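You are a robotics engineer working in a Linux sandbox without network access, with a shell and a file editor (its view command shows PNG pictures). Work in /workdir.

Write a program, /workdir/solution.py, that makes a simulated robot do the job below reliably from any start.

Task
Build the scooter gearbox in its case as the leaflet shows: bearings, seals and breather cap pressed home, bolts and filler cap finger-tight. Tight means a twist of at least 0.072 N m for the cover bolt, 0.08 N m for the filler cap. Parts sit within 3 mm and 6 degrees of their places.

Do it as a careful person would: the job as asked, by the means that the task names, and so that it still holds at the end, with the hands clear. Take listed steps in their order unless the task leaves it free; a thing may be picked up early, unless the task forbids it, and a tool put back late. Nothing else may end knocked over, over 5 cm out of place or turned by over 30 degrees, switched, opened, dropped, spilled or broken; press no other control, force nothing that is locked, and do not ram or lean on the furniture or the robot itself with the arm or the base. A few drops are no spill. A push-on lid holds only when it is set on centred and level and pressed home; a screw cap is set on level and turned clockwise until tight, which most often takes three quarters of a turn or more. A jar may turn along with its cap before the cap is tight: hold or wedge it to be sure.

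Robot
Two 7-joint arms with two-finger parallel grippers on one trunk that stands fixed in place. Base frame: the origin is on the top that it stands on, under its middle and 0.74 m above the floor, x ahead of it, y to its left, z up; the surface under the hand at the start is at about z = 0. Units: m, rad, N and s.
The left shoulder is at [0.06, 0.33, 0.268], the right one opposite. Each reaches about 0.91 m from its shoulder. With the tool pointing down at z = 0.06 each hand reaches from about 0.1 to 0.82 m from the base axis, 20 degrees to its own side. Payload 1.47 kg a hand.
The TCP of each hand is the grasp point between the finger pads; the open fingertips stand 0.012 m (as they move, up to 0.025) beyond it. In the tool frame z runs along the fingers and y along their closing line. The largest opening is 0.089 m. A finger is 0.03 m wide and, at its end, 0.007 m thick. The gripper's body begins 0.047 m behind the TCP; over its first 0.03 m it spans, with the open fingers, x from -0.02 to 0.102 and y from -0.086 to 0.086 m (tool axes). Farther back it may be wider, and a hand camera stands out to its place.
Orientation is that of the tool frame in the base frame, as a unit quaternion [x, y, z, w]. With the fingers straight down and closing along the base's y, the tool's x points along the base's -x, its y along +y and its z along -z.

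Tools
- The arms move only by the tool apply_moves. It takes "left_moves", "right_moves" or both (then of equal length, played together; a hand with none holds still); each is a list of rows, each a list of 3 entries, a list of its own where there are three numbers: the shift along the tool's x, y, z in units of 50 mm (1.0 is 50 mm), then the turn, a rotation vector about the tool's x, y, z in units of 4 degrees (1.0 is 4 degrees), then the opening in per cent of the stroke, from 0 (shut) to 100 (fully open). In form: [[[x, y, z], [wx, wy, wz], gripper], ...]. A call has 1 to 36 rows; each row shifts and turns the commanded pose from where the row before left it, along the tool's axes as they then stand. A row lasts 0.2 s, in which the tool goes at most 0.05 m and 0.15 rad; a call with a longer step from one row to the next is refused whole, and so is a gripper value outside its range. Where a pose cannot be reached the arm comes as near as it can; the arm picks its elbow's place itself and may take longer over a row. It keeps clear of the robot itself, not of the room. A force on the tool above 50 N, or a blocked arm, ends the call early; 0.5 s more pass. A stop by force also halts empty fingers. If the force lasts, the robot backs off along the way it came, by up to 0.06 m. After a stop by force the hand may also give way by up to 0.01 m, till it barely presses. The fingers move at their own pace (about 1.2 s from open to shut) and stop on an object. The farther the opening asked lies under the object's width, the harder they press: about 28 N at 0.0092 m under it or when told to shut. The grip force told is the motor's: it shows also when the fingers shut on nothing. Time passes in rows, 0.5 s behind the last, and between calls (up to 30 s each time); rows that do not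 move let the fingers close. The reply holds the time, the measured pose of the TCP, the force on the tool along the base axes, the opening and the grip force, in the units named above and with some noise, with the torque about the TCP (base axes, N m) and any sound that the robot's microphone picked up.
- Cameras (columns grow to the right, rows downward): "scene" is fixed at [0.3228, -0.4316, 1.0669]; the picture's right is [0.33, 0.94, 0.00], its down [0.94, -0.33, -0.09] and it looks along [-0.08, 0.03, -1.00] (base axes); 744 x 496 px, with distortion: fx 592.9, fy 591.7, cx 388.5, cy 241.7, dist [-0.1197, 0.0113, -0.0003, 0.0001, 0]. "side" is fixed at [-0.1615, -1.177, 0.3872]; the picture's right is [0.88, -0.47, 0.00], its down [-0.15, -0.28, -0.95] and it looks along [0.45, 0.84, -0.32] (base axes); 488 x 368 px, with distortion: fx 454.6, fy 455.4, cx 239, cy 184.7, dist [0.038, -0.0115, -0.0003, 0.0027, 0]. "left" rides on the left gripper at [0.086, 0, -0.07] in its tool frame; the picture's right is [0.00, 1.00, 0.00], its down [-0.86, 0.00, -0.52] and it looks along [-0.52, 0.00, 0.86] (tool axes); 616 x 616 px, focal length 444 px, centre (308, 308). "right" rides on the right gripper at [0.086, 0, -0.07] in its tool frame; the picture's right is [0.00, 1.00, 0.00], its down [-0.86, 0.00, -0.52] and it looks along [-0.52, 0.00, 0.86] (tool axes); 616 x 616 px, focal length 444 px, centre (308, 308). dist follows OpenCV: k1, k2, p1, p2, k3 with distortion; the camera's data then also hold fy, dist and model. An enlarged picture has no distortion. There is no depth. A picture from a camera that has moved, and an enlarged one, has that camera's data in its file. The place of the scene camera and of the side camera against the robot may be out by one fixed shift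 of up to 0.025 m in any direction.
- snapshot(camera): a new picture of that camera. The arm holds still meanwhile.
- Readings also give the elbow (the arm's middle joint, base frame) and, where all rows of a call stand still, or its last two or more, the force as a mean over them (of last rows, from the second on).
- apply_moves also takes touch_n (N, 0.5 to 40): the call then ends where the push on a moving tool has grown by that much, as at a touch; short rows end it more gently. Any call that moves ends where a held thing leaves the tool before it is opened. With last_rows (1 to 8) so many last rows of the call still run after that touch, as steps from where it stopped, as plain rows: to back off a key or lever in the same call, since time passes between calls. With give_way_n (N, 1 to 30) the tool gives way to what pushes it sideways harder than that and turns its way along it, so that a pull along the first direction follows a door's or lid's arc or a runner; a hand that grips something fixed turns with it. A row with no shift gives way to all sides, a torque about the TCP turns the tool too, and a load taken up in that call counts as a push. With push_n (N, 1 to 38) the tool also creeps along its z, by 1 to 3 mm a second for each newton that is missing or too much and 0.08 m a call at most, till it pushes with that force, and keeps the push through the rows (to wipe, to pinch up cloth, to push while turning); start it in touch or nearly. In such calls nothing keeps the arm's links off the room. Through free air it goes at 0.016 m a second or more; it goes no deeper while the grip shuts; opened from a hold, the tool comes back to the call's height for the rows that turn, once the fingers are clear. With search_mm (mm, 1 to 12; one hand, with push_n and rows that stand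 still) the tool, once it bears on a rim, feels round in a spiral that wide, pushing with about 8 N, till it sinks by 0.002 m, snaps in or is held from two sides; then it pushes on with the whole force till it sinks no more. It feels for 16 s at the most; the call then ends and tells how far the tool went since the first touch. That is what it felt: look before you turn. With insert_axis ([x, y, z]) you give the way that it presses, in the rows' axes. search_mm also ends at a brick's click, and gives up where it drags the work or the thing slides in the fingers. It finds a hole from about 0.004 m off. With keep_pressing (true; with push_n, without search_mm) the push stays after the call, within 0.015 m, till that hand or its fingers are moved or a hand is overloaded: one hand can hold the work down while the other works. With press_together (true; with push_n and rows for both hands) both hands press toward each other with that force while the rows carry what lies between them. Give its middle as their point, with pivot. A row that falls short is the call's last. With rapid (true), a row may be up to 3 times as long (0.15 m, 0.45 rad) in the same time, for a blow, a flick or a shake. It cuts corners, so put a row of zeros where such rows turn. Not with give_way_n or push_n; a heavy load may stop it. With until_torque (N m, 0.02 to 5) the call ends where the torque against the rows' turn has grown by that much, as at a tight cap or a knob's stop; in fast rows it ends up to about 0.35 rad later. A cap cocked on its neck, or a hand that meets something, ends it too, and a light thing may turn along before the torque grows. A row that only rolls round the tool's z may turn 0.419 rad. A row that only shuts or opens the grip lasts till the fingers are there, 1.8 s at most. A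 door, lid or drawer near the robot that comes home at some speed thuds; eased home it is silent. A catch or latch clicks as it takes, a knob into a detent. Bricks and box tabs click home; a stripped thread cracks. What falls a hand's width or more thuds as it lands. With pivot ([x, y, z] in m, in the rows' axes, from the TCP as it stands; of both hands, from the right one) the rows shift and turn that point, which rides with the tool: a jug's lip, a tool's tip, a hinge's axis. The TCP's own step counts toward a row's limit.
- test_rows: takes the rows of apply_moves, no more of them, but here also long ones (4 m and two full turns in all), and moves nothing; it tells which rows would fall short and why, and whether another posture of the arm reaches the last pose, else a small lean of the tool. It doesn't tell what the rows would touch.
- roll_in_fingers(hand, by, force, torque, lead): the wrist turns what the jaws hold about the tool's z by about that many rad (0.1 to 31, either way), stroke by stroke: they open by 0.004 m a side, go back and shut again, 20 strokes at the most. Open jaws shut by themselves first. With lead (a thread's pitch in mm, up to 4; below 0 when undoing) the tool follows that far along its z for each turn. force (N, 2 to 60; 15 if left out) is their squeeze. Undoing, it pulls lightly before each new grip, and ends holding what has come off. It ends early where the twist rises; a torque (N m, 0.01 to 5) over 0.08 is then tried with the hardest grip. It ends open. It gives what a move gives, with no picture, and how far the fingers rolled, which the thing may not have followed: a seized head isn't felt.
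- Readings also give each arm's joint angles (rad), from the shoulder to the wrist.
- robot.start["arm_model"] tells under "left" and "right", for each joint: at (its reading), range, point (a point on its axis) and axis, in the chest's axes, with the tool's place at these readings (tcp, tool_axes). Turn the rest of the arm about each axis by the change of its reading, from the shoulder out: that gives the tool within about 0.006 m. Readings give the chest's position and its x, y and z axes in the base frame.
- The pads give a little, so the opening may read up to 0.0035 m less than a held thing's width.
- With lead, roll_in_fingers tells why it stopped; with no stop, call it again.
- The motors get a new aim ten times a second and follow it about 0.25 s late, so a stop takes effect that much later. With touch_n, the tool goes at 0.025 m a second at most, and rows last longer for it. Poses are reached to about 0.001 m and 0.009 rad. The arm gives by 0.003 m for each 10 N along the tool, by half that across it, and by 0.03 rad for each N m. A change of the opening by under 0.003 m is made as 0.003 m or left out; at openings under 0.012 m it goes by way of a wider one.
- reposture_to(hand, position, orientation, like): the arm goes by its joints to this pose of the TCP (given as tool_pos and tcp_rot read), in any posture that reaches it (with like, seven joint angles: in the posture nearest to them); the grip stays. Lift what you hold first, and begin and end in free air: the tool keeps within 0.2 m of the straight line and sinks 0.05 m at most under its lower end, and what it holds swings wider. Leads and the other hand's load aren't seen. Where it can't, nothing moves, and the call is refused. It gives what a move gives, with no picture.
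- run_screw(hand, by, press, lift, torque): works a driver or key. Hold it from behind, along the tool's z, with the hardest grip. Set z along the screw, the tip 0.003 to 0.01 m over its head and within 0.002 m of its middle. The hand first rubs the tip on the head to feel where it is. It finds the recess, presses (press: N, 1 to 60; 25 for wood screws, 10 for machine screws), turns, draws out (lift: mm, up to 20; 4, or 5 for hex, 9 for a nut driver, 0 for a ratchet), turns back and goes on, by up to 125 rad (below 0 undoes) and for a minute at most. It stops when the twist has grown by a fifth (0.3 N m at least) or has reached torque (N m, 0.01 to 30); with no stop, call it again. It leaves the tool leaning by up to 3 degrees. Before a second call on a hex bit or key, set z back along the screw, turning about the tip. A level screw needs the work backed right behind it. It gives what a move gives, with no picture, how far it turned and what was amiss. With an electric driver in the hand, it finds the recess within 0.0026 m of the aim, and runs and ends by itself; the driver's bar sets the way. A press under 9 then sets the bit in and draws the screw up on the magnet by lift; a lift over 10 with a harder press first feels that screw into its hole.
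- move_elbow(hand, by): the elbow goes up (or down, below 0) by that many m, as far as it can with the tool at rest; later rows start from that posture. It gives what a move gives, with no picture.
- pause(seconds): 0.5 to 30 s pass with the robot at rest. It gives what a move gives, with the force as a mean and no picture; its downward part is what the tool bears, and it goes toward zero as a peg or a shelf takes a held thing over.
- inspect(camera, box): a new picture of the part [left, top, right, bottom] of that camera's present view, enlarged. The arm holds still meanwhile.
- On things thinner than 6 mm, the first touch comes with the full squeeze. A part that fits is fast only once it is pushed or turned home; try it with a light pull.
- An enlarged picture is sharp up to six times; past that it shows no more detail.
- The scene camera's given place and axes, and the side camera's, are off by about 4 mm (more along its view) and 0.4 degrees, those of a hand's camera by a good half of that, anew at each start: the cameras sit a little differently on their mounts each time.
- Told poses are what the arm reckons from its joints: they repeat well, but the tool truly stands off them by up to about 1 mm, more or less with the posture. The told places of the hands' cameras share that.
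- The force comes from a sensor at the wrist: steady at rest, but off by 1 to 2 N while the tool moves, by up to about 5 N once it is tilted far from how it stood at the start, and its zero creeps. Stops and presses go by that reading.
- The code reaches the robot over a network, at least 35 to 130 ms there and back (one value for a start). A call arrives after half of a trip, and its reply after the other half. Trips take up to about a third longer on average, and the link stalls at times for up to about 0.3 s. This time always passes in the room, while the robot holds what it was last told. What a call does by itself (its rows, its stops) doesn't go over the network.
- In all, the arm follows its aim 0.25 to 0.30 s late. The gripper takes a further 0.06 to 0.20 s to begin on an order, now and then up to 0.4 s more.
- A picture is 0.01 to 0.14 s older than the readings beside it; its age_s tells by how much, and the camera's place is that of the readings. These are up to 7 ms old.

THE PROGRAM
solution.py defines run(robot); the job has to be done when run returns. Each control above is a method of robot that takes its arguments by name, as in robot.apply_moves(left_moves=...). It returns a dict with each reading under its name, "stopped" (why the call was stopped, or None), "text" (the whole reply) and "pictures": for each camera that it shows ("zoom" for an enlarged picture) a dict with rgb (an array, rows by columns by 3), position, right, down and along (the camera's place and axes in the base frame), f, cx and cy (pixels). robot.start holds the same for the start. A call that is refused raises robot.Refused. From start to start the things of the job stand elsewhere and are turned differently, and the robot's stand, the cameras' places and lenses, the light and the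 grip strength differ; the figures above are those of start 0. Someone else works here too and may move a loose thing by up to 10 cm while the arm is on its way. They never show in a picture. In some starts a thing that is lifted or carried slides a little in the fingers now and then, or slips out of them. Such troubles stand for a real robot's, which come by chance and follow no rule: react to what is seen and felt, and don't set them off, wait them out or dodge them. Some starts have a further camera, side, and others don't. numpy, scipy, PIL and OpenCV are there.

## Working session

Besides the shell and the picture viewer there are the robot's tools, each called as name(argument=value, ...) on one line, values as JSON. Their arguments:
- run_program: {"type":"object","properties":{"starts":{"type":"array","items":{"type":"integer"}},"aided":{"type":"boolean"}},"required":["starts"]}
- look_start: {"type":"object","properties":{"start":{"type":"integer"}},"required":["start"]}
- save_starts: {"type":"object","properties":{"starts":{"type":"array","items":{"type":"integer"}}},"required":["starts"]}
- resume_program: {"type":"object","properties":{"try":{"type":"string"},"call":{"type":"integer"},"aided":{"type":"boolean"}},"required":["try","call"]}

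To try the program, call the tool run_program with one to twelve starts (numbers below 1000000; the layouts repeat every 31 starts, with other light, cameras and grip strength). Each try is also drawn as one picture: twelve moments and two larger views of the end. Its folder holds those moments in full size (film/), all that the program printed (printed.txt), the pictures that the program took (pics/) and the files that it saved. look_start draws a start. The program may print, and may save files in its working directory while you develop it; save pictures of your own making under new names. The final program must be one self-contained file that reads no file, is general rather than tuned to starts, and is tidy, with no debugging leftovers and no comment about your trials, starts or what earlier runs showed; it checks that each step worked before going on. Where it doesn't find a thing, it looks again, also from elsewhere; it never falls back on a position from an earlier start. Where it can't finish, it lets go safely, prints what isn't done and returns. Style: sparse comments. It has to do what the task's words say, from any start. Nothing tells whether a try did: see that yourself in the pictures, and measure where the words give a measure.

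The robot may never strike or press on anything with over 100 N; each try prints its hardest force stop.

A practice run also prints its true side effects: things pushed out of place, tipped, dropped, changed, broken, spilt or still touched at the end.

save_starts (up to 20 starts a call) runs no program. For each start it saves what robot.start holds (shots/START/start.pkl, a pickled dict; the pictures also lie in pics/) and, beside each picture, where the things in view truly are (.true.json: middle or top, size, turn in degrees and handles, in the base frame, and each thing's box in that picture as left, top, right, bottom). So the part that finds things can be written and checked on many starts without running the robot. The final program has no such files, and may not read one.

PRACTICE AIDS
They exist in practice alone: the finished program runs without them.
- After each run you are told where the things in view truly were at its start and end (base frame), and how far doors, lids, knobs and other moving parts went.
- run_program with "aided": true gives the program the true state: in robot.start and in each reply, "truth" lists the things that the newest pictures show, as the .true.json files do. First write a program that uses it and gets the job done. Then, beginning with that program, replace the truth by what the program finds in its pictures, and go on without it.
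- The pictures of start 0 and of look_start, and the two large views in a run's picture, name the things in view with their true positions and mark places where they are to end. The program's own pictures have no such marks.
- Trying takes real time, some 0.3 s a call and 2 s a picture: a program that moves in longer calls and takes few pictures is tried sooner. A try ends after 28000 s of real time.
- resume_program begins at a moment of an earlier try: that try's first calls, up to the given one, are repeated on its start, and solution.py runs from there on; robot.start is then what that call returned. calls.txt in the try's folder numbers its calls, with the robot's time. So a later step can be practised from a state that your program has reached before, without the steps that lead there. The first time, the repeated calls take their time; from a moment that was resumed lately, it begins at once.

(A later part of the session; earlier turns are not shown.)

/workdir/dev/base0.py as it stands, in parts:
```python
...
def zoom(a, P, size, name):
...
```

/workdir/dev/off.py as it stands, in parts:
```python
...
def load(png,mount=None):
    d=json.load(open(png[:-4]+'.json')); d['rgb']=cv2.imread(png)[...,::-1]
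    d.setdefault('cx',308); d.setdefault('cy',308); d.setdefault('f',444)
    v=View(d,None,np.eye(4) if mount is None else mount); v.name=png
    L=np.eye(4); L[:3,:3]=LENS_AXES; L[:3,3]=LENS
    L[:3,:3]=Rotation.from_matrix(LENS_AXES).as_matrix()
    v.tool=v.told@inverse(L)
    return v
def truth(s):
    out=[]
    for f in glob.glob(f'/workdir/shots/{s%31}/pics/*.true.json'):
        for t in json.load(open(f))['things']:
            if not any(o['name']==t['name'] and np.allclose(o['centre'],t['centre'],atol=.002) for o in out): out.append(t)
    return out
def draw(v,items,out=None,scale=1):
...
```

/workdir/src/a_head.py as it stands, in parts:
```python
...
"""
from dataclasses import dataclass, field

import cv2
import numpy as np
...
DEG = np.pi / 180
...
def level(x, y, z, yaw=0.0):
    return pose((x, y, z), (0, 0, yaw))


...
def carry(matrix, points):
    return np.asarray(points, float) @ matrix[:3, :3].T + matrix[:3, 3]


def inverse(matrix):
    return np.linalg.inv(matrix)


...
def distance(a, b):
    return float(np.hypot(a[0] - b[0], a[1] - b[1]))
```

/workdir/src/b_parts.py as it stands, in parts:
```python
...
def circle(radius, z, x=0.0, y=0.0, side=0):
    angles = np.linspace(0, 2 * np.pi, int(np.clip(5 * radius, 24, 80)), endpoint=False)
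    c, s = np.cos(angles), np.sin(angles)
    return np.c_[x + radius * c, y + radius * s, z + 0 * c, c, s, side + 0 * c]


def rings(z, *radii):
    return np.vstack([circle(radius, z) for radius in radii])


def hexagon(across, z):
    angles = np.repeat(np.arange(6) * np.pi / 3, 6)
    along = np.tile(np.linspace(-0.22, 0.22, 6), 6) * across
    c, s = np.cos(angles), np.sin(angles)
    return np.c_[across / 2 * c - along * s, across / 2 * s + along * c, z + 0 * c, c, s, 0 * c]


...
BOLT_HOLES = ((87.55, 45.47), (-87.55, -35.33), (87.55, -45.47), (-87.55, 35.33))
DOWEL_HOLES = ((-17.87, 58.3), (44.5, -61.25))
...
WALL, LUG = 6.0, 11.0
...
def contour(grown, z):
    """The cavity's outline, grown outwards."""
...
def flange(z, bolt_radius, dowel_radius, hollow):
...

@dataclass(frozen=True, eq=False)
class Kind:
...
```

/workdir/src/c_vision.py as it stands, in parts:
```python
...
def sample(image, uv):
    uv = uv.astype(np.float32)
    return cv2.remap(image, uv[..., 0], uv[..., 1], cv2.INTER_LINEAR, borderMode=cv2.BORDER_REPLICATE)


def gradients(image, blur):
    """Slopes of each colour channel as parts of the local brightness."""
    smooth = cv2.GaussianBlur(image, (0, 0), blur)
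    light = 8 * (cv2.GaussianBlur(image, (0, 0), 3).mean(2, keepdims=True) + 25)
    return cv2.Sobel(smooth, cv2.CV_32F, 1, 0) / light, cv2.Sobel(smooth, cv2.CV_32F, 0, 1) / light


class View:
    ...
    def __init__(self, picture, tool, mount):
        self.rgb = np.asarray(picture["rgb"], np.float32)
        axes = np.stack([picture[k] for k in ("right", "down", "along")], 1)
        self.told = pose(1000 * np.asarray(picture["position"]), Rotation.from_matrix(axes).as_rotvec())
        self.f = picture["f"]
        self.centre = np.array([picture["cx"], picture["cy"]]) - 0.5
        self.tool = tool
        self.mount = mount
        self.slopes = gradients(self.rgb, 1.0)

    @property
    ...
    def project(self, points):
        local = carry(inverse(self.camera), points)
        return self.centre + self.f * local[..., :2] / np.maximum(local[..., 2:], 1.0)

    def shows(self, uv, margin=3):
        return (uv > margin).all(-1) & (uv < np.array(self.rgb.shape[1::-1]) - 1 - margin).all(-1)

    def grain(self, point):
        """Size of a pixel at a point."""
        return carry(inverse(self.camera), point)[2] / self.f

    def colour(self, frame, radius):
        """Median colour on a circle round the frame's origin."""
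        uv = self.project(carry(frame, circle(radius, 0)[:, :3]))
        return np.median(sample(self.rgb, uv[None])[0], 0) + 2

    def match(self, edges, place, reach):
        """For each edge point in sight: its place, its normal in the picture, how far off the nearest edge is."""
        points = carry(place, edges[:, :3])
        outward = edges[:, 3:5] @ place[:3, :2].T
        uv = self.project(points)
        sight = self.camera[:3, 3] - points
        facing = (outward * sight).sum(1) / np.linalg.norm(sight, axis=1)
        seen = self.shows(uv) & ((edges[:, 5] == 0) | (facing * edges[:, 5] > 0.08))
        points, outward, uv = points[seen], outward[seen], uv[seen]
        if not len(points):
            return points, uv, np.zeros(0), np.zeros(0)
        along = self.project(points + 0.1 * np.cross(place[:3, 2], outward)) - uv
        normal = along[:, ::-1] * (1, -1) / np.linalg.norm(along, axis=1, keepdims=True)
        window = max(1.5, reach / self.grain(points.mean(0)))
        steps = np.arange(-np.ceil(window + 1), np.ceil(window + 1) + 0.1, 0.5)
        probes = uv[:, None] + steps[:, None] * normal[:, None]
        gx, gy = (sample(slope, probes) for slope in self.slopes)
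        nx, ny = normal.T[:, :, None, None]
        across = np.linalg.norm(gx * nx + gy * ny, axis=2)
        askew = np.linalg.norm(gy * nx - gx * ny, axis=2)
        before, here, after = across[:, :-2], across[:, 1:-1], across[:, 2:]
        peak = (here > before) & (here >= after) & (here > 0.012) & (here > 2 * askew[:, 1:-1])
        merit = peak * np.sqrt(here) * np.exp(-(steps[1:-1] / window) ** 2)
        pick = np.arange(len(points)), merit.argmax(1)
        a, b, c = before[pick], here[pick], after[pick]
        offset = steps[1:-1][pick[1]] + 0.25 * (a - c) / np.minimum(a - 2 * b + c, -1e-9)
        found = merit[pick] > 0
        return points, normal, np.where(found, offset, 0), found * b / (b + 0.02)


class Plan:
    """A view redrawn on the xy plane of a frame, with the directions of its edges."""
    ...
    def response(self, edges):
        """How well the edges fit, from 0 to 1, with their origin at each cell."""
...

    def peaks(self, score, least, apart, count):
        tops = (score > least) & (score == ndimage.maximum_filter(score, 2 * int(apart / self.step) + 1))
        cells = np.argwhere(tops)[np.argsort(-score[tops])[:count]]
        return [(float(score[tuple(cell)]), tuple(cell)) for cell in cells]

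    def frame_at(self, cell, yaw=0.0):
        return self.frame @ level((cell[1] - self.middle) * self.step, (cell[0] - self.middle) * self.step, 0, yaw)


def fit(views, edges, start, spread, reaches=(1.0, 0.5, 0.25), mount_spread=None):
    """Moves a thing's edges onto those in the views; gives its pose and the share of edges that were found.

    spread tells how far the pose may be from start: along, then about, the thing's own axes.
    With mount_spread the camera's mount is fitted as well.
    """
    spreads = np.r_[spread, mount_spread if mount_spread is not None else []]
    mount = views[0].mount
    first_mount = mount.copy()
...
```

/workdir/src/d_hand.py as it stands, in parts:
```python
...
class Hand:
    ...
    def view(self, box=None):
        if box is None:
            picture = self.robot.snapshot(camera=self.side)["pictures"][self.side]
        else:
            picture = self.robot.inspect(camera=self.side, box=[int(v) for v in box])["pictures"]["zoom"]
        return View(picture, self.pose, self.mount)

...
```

View /tmp/c.png

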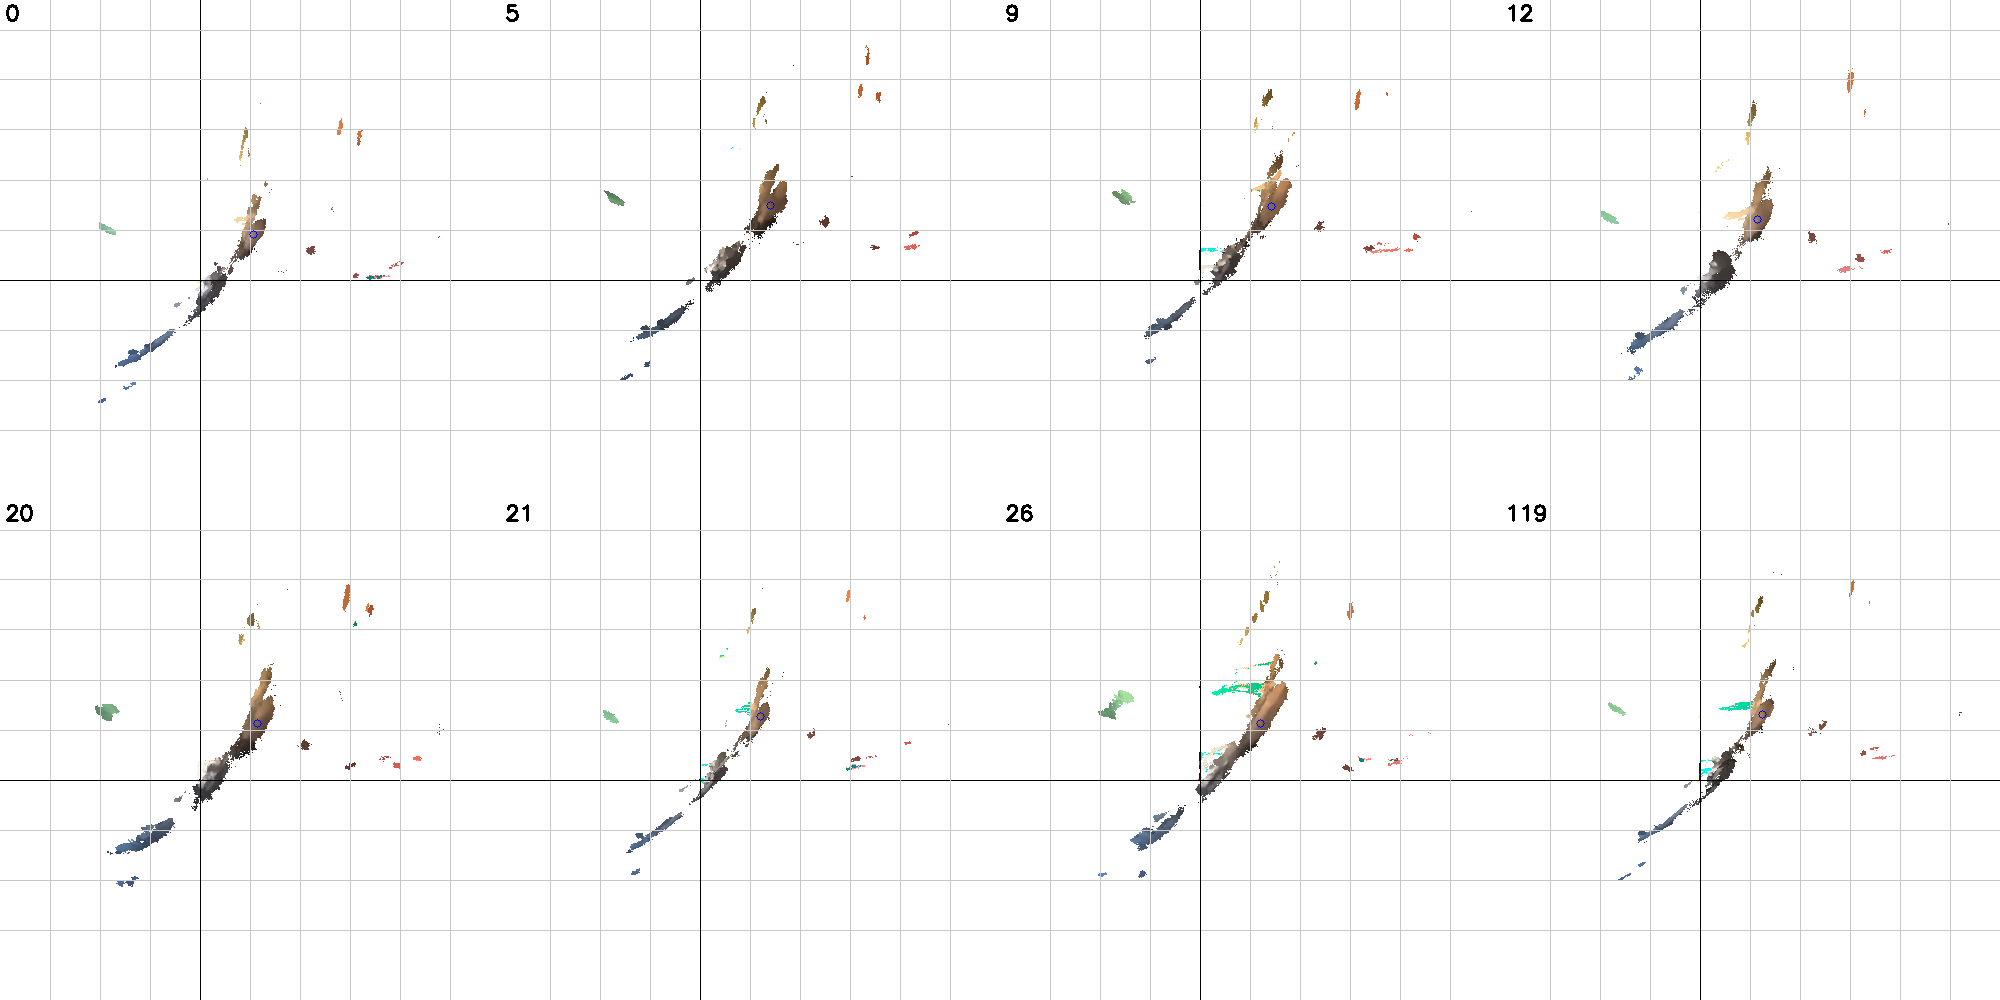

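```bash
cd /workdir; python - <<'EOF'
s=open('src/b_parts.py').read()
i=s.index('@dataclass')
s=s[:i]+'''# Tints as log(red / green) and log(green / blue) with their spreads, then brightness against the surroundings.
TINTS = {
    "table": (0.24, 0.26, 0.10, 0.20, 0.0, 9.0),
    "wood": (0.23, 0.35, 0.13, 0.20, 0.0, 9.0),
    "grey": (0.04, 0.02, 0.12, 0.18, 0.0, 9.0),
    "bright": (0.04, 0.03, 0.13, 0.20, 0.9, 9.0),
    "dark": (0.03, 0.0, 0.12, 0.18, 0.0, 0.95),
    "hole": (0.17, 0.14, 0.18, 0.24, 0.0, 1.0),
    "blue": (-0.32, -0.42, 0.25, 0.25, 0.0, 9.0),
    "red": (0.78, 0.10, 0.22, 0.15, 0.0, 9.0),
    "brown": (0.47, 0.17, 0.12, 0.13, 0.0, 9.0),
    "orange": (0.58, 0.73, 0.20, 0.30, 0.0, 9.0),
    "yellow": (0.18, 0.64, 0.16, 0.20, 0.0, 9.0),
    "green": (-0.34, 0.27, 0.20, 0.20, 0.0, 9.0),
}


@dataclass(frozen=True, eq=False)
class Kind:
    """A kind of part. Its frame lies in the middle of its top face; probes tell where it shows which tint."""
    name: str
    height: float
    radius: float
    edges: np.ndarray
    probes: tuple
    raised: float = 0.0
    period: float = 0.0

    @property
    def top(self):
        return self.height + self.raised


def stem(length):
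    return np.linspace((0, 0, 0, 0, 0, 0), (0, 0, -length, 0, 0, 0), 12)


def ring_part(name, height, radius, radii, *probes):
    probes = [(tint, circle(at, 0)) for tint, at in probes] + [("table", circle(radius + 5, -height / 2))]
    return Kind(name, height, radius, rings(0, *radii), tuple(probes))


def shaft(name, height, radius, face):
    edges = np.vstack([circle(face, 0), circle(face + 1.9, -1.9, side=1)])
    return Kind(name, height, radius, edges, (("grey", circle(3.5, 0)), ("grey", stem(55)),
                                              ("wood", circle(17, 12 - height, side=-1))), 6)


LARGE_BEARING = ring_part("large bearing", 12, 20, (9.16, 11.16, 17.34, 19.06), ("dark", 14.2), ("bright", 10.2))
MEDIUM_BEARING = ring_part("medium bearing", 11, 17.5, (8.16, 10.16, 14.86, 16.58), ("blue", 12.5))
SMALL_BEARING = ring_part("small bearing", 10, 16, (6.7, 8.66, 13.38, 15.04), ("red", 11))
DOWEL = ring_part("dowel", 18, 6, (3.94, 5.14), ("bright", 4.6), ("hole", 1.5))
OUTPUT_SEAL = ring_part("output seal", 9, 16, (8.6, 15.24), ("dark", 10.2), ("dark", 13.5))
INPUT_SEAL = ring_part("input seal", 9, 13, (7.76, 12.12), ("brown", 10))
BREATHER = ring_part("breather cap", 15, 7.4, (5.5, 7.2), ("dark", 1.5), ("dark", 4.6))
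FILLER = ring_part("filler cap", 21, 12.5, (11.9,), ("orange", 3), ("orange", 9))
OUTPUT_SHAFT = shaft("output shaft", 92, 12, 6.22)
INPUT_SHAFT = shaft("input shaft", 82, 10.5, 5.54)
COUNTERSHAFT = Kind("countershaft", 52, 38.5, np.vstack([rings(0, 5.54), rings(-30, 31.9)]),
                    (("grey", circle(3.5, 0)), ("grey", circle(34, -30))), 6)
FINAL_GEAR = Kind("final gear", 22, 42, np.vstack([rings(0, 10, 15.04), rings(-10, 34.9)]),
                  (("grey", circle(12.5, 0)), ("grey", circle(37, -10))))
WASHER = Kind("thrust washer", 2, 13, rings(0, 7.7, 13), (("yellow", circle(10.3, 0)), ("wood", circle(3, 0))), 14)
BOLT = Kind("bolt", 36, 8.5, hexagon(13, 0), (("yellow", circle(4, 0)), ("yellow", circle(7, -9))), 0, 60 * DEG)
CASE = Kind("case", 63.7, 105, flange(0, 4.05, 6.06, True), (("grey", contour(3, 0)), ("grey", stem(1))), 0, 360 * DEG)
GASKET = Kind("gasket", 2, 105, flange(0, 4.5, 6.3, True), (("green", contour(3, 0)),), 12, 360 * DEG)
COVER = Kind("cover", 6, 105, flange(0, 4.48, 6.24, False), (("grey", contour(0, 0)),), 0, 360 * DEG)


'''
open('src/b_parts.py','w').write(s)

s=open('src/c_vision.py').read()
i=s.index('    def colour(self'); j=s.index('    def match(')
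s=s[:i]+'''    def foot(self, height):
        """Where the middle of the picture meets a level plane."""
        camera = self.camera
        ray = camera[:3, :3] @ np.r_[(np.array(self.rgb.shape[1::-1]) / 2 - self.centre) / self.f, 1]
        return camera[:3, 3] + ray * (height - camera[2, 3]) / ray[2]

    def sighted(self, edges, place):
        """The edge points that can show in this picture: places, outward normals and pixels."""
        points = carry(place, edges[:, :3])
        outward = edges[:, 3:5] @ place[:3, :2].T
        uv = self.project(points)
        sight = self.camera[:3, 3] - points
        facing = (outward * sight).sum(1) / np.linalg.norm(sight, axis=1)
        seen = self.shows(uv) & ((edges[:, 5] == 0) | (facing * edges[:, 5] > 0.08))
        return points[seen], outward[seen], uv[seen]

    def colours(self, probe, place):
        uv = self.sighted(probe, place)[2]
        return sample(self.smooth, uv[None])[0] + 2 if len(uv) else np.zeros((0, 3))

    def tinted(self, kind, place):
        """How well the colours at a place suit a kind of part, from 0 to 1."""
        around = self.colours(circle(kind.radius + 5, -kind.height / 2), place)
        light = np.median(around.mean(1)) if len(around) else self.smooth.mean()
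        shares = []
        for tint, probe in kind.probes:
            colours = self.colours(probe, place)
            if len(colours) < 4:
                return 0.0
            a, b, spread_a, spread_b, darkest, brightest = TINTS[tint]
            off = (np.log(colours[:, :2] / colours[:, 1:]) - (a, b)) / (spread_a, spread_b)
            lit = colours.mean(1) / light
            shares.append(np.mean((lit > darkest) * (lit < brightest) / (1 + (off ** 2).sum(1) ** 3)))
        return float(np.prod(np.clip(np.array(shares) / 0.7, 0, 1)))

'''+s[j:]
s=s.replace('''        points = carry(place, edges[:, :3])
        outward = edges[:, 3:5] @ place[:3, :2].T
        uv = self.project(points)
        sight = self.camera[:3, 3] - points
        facing = (outward * sight).sum(1) / np.linalg.norm(sight, axis=1)
        seen = self.shows(uv) & ((edges[:, 5] == 0) | (facing * edges[:, 5] > 0.08))
        points, outward, uv = points[seen], outward[seen], uv[seen]
        if not len(points):''','''        points, outward, uv = self.sighted(edges, place)
        if not len(points):''')
s=s.replace('''        self.slopes = gradients(self.rgb, 1.0)
''','''        self.smooth = cv2.GaussianBlur(self.rgb, (0, 0), 0.7)
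        self.slopes = gradients(self.rgb, 1.0)
''')
s=s.replace('''    def peaks(self''','''    def agreement(self, edges):
        """How well edges given in the plan's frame fit, from 0 to 1."""
        column, row = np.clip(np.round(edges[:, :2] / self.step).astype(int) + self.middle, 0, 2 * self.middle).T
        fits = (self.directions[row, column] * (edges[:, 3] - 1j * edges[:, 4]) ** 2).real
        return float(fits.sum() / max(self.valid[row, column].sum(), 0.6 * len(edges)))

    def peaks(self''')
s=s.replace('''def fit(views''','''def moved(edges, by):
    return np.c_[carry(by, edges[:, :3]), edges[:, 3:5] @ by[:2, :2].T, edges[:, 5]]


def search_round(view, kind, centre, half):
    """Likely poses of a round part whose top lies on the xy plane of the frame centre."""
    step = max(0.7 * view.grain(centre[:3, 3]), half / 350, 0.2)
    edges = kind.edges[kind.edges[:, 5] == 0]
    heights = np.unique(edges[:, 2])
    plans = [Plan(view, centre @ level(0, 0, z), half + kind.radius, step) for z in heights]
    yaws = np.arange(0, kind.period, 10 * DEG) if kind.period else [0.0]
    scores = np.array([np.mean([plan.response(moved(edges[edges[:, 2] == z], level(0, 0, 0, yaw)))
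                                for plan, z in zip(plans, heights)], 0) for yaw in yaws])
    return [(score, plans[-1].frame_at(cell, yaws[scores[:, cell[0], cell[1]].argmax()]))
            for score, cell in plans[-1].peaks(scores.max(0), 0.3, 4, 80)]


def search_flange(view, kind, centre, half):
    """Likely poses of the case, gasket or cover, from pairs of holes."""
    plan = Plan(view, centre, half + kind.radius, 0.7)
    lugs = np.max([plan.response(circle(radius, 0)) for radius in (4.2, 6.1)], 0) + plan.response(circle(LUG, 0))
    found = [(cell[1] - plan.middle + 1j * (cell[0] - plan.middle)) * plan.step for _, cell in plan.peaks(lugs, 0.7, 8, 20)]
    holes = [complex(*hole) for hole in BOLT_HOLES + DOWEL_HOLES]
    guesses = []
    for (p, q), (a, b) in product(combinations(found, 2), permutations(holes, 2)):
        if abs(abs(q - p) / abs(b - a) - 1) < 0.04:
            yaw = np.angle((q - p) / (b - a))
            origin = (p + q - (a + b) * np.exp(1j * yaw)) / 2
            guesses.append(centre @ level(origin.real, origin.imag, 0, yaw))
    guesses.sort(key=lambda guess: -plan.agreement(moved(kind.edges, inverse(centre) @ guess)))
    fitted = [fit([view], kind.edges, guess, (3, 3, 4, 0.01, 0.01, 0.03), (3, 1.5)) for guess in guesses[:2]]
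    return [(share, place) for place, share in fitted]


def search(view, kind, centre=None, half=190):
    """The poses at which a part shows in a view, with scores from 0 to 1, the best first."""
    centre = level(*view.foot(kind.top)) if centre is None else centre
    guesses = (search_flange if kind.period > np.pi else search_round)(view, kind, centre, half)
    scored = [(score * view.tinted(kind, place), place) for score, place in guesses]
    return sorted((entry for entry in scored if entry[0] > 0.3), key=lambda entry: -entry[0])


def fit(views''')
open('src/c_vision.py','w').write(s)
s=open('src/a_head.py').read()
s=s.replace('from dataclasses import dataclass, field\n','from dataclasses import dataclass\nfrom itertools import combinations, permutations, product\n')
open('src/a_head.py','w').write(s)
EOF
cat > dev/t1.py <<'EOF'
exec(open('/workdir/dev/off.py').read())
import time
TN={'large bearing':'large ball bearing','medium bearing':'medium ball bearing','small bearing':'small ball bearing','dowel':'hollow dowel','bolt':'cover bolt','gasket':'case gasket','cover':'gearbox cover'}
kinds=[LARGE_BEARING,MEDIUM_BEARING,SMALL_BEARING,OUTPUT_SHAFT,INPUT_SHAFT,COUNTERSHAFT,FINAL_GEAR,WASHER,DOWEL,BOLT,OUTPUT_SEAL,INPUT_SEAL,BREATHER,FILLER,CASE,GASKET,COVER]
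for s in map(int,sys.argv[1:]):
    vs=[load(p) for p in sorted(glob.glob(f'runs/008_start{s}/pics/*zoom.png'))[:10]]
    T=truth(s); t0=time.time()
    for k in kinds:
        c=[]
        for i,v in enumerate(vs):
            for val,f in search(v,k):
                tr=[t for t in T if t['name']==TN.get(k.name,k.name)]
                d=min([distance(f[:3,3],np.array(t['centre'])*1000) for t in tr]+[999])
                c.append((val,f'{val:.2f} v{i} {f[0,3]:.0f},{f[1,3]:.0f}'+(f' d{d:.0f}' if d<999 else '')))
        c.sort(reverse=True); print(s,k.name,*[x[1] for x in c[:8]],sep=' | ')
    print(time.time()-t0)
EOF
python dev/t1.py 0 20
```

```text
0 | large bearing | 0.98 v0 72,-696 d2 | 0.97 v1 73,-696 d3
0 | medium bearing | 0.95 v0 158,-717 d2 | 0.93 v1 158,-717 d2
0 | small bearing | 0.99 v1 158,-642 d2 | 0.98 v0 158,-641 d2
0 | output shaft | 0.70 v4 427,-484 d3 | 0.40 v2 282,-740 d292 | 0.32 v4 462,-396 d97 | 0.32 v7 275,-119 d398 | 0.32 v7 295,-192 d323 | 0.31 v4 459,-382 d110
0 | input shaft | 0.57 v2 277,-744 d450 | 0.43 v4 430,-487 d170 | 0.41 v7 289,-197 d176 | 0.32 v1 112,-616 d427
0 | countershaft | 0.86 v4 422,-400 d2 | 0.59 v5 257,-472 d180 | 0.50 v1 222,-503 d224 | 0.48 v4 519,-447 d107 | 0.47 v7 188,-159 d338 | 0.45 v4 544,-323 d145 | 0.35 v4 499,-541 d159 | 0.34 v5 179,-473 d253
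0 | final gear | 0.78 v3 275,-649 d3 | 0.74 v2 276,-649 d3 | 0.46 v5 243,-371 d279 | 0.43 v8 154,-81 d579 | 0.39 v7 200,-178 d476 | 0.38 v9 192,-177 d478 | 0.38 v5 243,-424 d226 | 0.37 v8 191,-178 d477
0 | thrust washer | 0.45 v8 156,50 d686 | 0.44 v8 157,45 d681 | 0.41 v3 388,-598 d2
0 | dowel | 0.98 v1 119,-601 d3 | 0.95 v1 204,-605 d2 | 0.62 v7 259,-198 d410 | 0.33 v0 205,-607 d3
0 | bolt | 0.84 v3 452,-656 d1 | 0.81 v3 449,-551 d3 | 0.81 v2 453,-657 d1 | 0.79 v4 447,-545 d4 | 0.79 v3 450,-585 d1 | 0.77 v3 451,-621 d1 | 0.75 v2 452,-622 d2 | 0.63 v8 160,39 d654
0 | output seal | 0.90 v2 393,-748
0 | input seal | 0.89 v3 390,-676 | 0.89 v2 390,-676
0 | breather cap | 0.76 v2 255,-765 | 0.43 v0 246,-761
0 | filler cap | 0.58 v2 294,-726 | 0.31 v3 294,-724
0 | case | 0.94 v5 241,-429 | 0.94 v5 241,-429
0 | gasket | 0.96 v7 378,-151 d4 | 0.96 v7 378,-151 d4 | 0.96 v6 378,-152 d4 | 0.96 v6 378,-152 d4
0 | cover | 0.99 v9 175,-136 d2 | 0.99 v9 175,-136 d2 | 0.96 v8 175,-136 d3 | 0.96 v8 175,-136 d3
29.89724826812744
20 | large bearing | 0.94 v0 56,-749 d4
20 | medium bearing | 0.98 v1 31,-606 d1
20 | small bearing | 0.99 v1 102,-501 d0
20 | output shaft | 0.71 v5 367,-512 d2 | 0.70 v4 367,-512 d2 | 0.61 v3 365,-510 d1 | 0.57 v4 439,-360 d168 | 0.54 v1 180,-712 d273 | 0.52 v0 180,-712 d274 | 0.46 v7 287,-156 d364 | 0.42 v0 157,-720 d295
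20 | input shaft | 0.68 v4 442,-356 d4 | 0.60 v3 365,-504 d163 | 0.54 v0 184,-713 d437 | 0.53 v0 161,-723 d459 | 0.52 v1 183,-713 d438 | 0.42 v5 368,-515 d172 | 0.41 v4 368,-514 d172 | 0.35 v7 281,-218 d211
20 | countershaft | 0.79 v4 404,-435 d3 | 0.58 v5 255,-475 d153 | 0.50 v1 222,-500 d192 | 0.45 v4 552,-344 d175 | 0.44 v4 528,-472 d131 | 0.40 v5 175,-477 d231 | 0.40 v7 210,-142 d350 | 0.39 v4 505,-331 d147
20 | final gear | 0.72 v3 265,-651 d1 | 0.69 v2 265,-651 d1 | 0.45 v5 239,-373 d278 | 0.40 v7 209,-177 d476 | 0.38 v5 241,-426 d225 | 0.38 v9 208,-176 d478 | 0.38 v8 209,-177 d476 | 0.37 v2 270,-651 d6
20 | thrust washer | 0.40 v3 359,-601 d1 | 0.34 v8 156,55 d687
20 | dowel | 0.93 v1 179,-614 d1 | 0.92 v0 179,-614 d1 | 0.87 v0 183,-738 d3 | 0.58 v7 250,-225 d396 | 0.40 v7 267,-55 d566
20 | bolt | 0.82 v2 450,-742 d2 | 0.81 v3 442,-706 d1 | 0.78 v2 442,-706 d1 | 0.74 v3 434,-670 d1 | 0.69 v2 427,-636 d2 | 0.68 v2 434,-670 d1 | 0.67 v3 427,-635 d1 | 0.34 v8 158,43 d730
20 | output seal | 0.82 v2 341,-730 | 0.41 v3 341,-730 | 0.35 v0 56,-745
20 | input seal | 0.89 v2 344,-658 | 0.89 v3 344,-658
20 | breather cap | 0.64 v0 212,-726 | 0.60 v1 211,-726
20 | filler cap | 0.65 v0 123,-696 | 0.58 v1 124,-696
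20 | case | 0.93 v5 242,-431 | 0.93 v5 242,-431
20 | gasket | 0.94 v7 398,-175 d4 | 0.94 v7 398,-175 d4 | 0.92 v6 398,-175 d3 | 0.92 v6 398,-175 d3
20 | cover | 1.00 v9 215,-131 d3 | 1.00 v9 215,-131 d3 | 0.98 v7 215,-133 d2 | 0.98 v7 215,-133 d2 | 0.90 v8 215,-131 d3 | 0.90 v8 215,-131 d3 | 0.32 v4 576,-328 d412
28.534839630126953
```

```bash
cd /workdir; python - <<'EOF'
s=open('src/b_parts.py').read()
old=s[s.index('def shaft('):s.index('LARGE_BEARING =')]
new='''def shaft(name, height, radius, face, shoulder):
    edges = np.vstack([circle(face, 0), circle(face + 1.9, -1.9, side=1)])
    probes = (("steel", circle(3.0, 0)), ("grey", stem(55)), ("grey", circle(radius - 2, shoulder - height, side=1)),
              ("wood", circle(17, 10 - height, side=1)))
    return Kind(name, height, radius, edges, probes, 6)


'''
s=s.replace(old,new).replace('92, 12, 6.22)','92, 12, 6.22, 24)').replace('82, 10.5, 5.54)','82, 10.5, 5.54, 25)')
s=s.replace('''    "bright":''','''    "steel": (0.04, 0.02, 0.12, 0.18, 0.75, 9.0),
    "bright":''')
open('src/b_parts.py','w').write(s)
EOF
cat > dev/t3.py <<'EOF'
exec(open('/workdir/dev/off.py').read())
TN={'large bearing':'large ball bearing','medium bearing':'medium ball bearing','small bearing':'small ball bearing','dowel':'hollow dowel','bolt':'cover bolt','gasket':'case gasket','cover':'gearbox cover'}
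kinds=[eval(k) for k in sys.argv[1:]]
tiles=[]
for s in (0,5,9,12,20,21,26,119):
    vs=[load(p) for p in sorted(glob.glob(f'runs/008_start{s}/pics/*zoom.png'))[:6]]
    T=truth(s)
    for k in kinds:
      for t in [t for t in T if t['name']==TN.get(k.name,k.name)]:
        c=level(t['centre'][0]*1000,t['centre'][1]*1000,k.top)
        for i,v in enumerate(vs):
            u=v.project(c[:3,3])
            if not v.shows(u,15): continue
            g=[x for x in search_round(v,k,c,6) if distance(x[1][:3,3],c[:3,3])<6]
            if not g: print(s,k.name,i,'none'); continue
            sc,pl=g[0]
            around = v.colours(circle(k.radius + 5, -k.height / 2), pl); light=np.median(around.mean(1))
            txt=[]
            for tint,pr in k.probes:
                col=v.colours(pr,pl)
                if len(col)==0: txt.append(tint+' -'); continue
                m=np.median(np.log(col[:,:2]/col[:,1:]),0); txt.append(f'{tint}[{len(col)}] {m[0]:.2f},{m[1]:.2f},{np.median(col.mean(1))/light:.2f}')
            print(s,k.name,i,f'{sc:.2f} {v.tinted(k,pl):.2f}',*txt,sep=' | ')
            im=draw(v,[(k.edges,pl,(0,255,0))]+[(p,pl,(255,0,255)) for _,p in k.probes],scale=2)
            im=cv2.copyMakeBorder(im,150,150,150,150,0); uu=(v.project(carry(pl,(0,0,-k.height/2)))*2).astype(int); tiles.append(im[max(uu[1],0):max(uu[1],0)+300,max(uu[0],0):max(uu[0],0)+300])
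tiles=[cv2.resize(t,(300,300)) for t in tiles if t.size]
while len(tiles)%6: tiles.append(tiles[0]*0)
cv2.imwrite('/tmp/t.jpg',np.vstack([np.hstack(tiles[i:i+6]) for i in range(0,len(tiles),6)]))
EOF
python dev/t3.py OUTPUT_SHAFT INPUT_SHAFT WASHER
```

```text
0 | output shaft | 4 | 0.70 1.00 | steel[24] 0.02,-0.03,1.44 | grey[12] 0.03,-0.02,1.19 | grey[17] 0.02,-0.03,1.42 | wood[25] 0.20,0.24,1.15
0 | thrust washer | 3 | 0.97 0.40 | yellow[51] 0.16,0.51,1.32 | wood[24] 0.16,0.13,0.63
5 | output shaft | 3 | 0.98 0.38 | steel[24] 0.06,0.06,1.86 | grey[12] 0.22,0.23,0.72 | grey[22] 0.09,0.10,0.95 | wood[32] 0.27,0.35,0.91
5 | output shaft | 4 | 0.93 1.00 | steel[24] 0.07,0.07,1.57 | grey[12] 0.08,0.08,1.39 | grey[17] 0.08,0.08,1.44 | wood[24] 0.26,0.35,1.11
5 | input shaft | 4 | 0.98 0.42 | steel[24] 0.06,0.06,2.03 | grey[12] 0.20,0.21,0.86 | grey[17] 0.10,0.09,0.90 | wood[30] 0.27,0.36,1.08
5 | thrust washer | 3 | 0.98 1.00 | yellow[51] 0.22,0.64,1.51 | wood[24] 0.21,0.22,0.63
9 | output shaft | 3 | 0.94 0.40 | steel[24] 0.08,0.07,1.79 | grey[12] 0.20,0.19,0.91 | grey[22] 0.08,0.07,1.41 | wood[34] 0.26,0.35,1.34
9 | output shaft | 4 | 0.89 1.00 | steel[24] 0.08,0.07,1.36 | grey[12] 0.09,0.07,1.01 | grey[19] 0.08,0.07,1.35 | wood[29] 0.27,0.35,1.12
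9 | input shaft | 4 | 0.97 0.51 | steel[24] 0.08,0.07,1.66 | grey[12] 0.18,0.15,0.75 | grey[17] 0.10,0.09,0.93 | wood[32] 0.28,0.35,1.07
9 | thrust washer | 3 | 0.97 1.00 | yellow[51] 0.22,0.64,1.39 | wood[24] 0.22,0.23,0.73
12 | output shaft | 4 | 0.70 1.00 | steel[24] 0.04,0.04,1.53 | grey[12] 0.07,0.05,1.15 | grey[21] 0.10,0.08,1.20 | wood[31] 0.23,0.34,1.32
12 | thrust washer | 3 | 0.97 1.00 | yellow[51] 0.19,0.57,1.32 | wood[24] 0.19,0.22,0.71
20 | output shaft | 3 | 0.98 0.77 | steel[24] 0.00,-0.00,2.36 | grey[12] 0.14,0.13,0.79 | grey[21] 0.09,0.07,0.83 | wood[32] 0.21,0.24,0.91
20 | output shaft | 4 | 0.96 1.00 | steel[24] 0.02,0.00,1.89 | grey[12] 0.04,0.02,1.84 | grey[15] 0.05,0.03,1.54 | wood[19] 0.21,0.24,1.10
20 | output shaft | 5 | 0.96 1.00 | steel[24] 0.02,0.01,1.89 | grey[12] 0.03,0.02,1.86 | grey[15] 0.05,0.02,1.56 | wood[19] 0.21,0.25,1.10
20 | input shaft | 4 | 0.89 0.74 | steel[24] 0.02,0.01,1.68 | grey[12] 0.14,0.14,0.88 | grey[18] 0.08,0.06,0.74 | wood[32] 0.25,0.38,1.14
20 | thrust washer | 3 | 0.97 0.41 | yellow[51] 0.16,0.56,1.48 | wood[24] 0.16,0.14,0.62
21 | output shaft | 3 | 0.97 0.52 | steel[24] 0.03,0.01,2.15 | grey[12] 0.16,0.17,0.88 | grey[21] 0.09,0.08,0.93 | wood[33] 0.24,0.29,1.12
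21 | output shaft | 4 | 0.77 1.00 | steel[24] 0.04,0.05,1.43 | grey[12] 0.05,0.05,1.26 | grey[20] 0.06,0.06,1.27 | wood[30] 0.24,0.34,1.16
21 | input shaft | 4 | 0.98 0.78 | steel[24] 0.03,0.01,1.97 | grey[12] 0.14,0.12,0.85 | grey[18] 0.07,0.04,0.85 | wood[32] 0.23,0.31,1.04
21 | thrust washer | 3 | 0.97 1.00 | yellow[51] 0.19,0.60,1.34 | wood[24] 0.19,0.22,0.68
26 | output shaft | 4 | 0.84 1.00 | steel[24] 0.04,0.02,1.35 | grey[12] 0.08,0.03,1.01 | grey[19] 0.03,0.01,1.30 | wood[29] 0.24,0.29,1.09
26 | thrust washer | 3 | 0.94 1.00 | yellow[51] 0.19,0.60,1.31 | wood[24] 0.22,0.22,0.70
119 | output shaft | 4 | 0.81 1.00 | steel[24] 0.05,0.05,1.34 | grey[12] 0.07,0.05,1.01 | grey[19] 0.06,0.05,1.28 | wood[29] 0.23,0.33,1.12
119 | thrust washer | 3 | 0.95 1.00 | yellow[51] 0.20,0.60,1.30 | wood[24] 0.20,0.22,0.66
```

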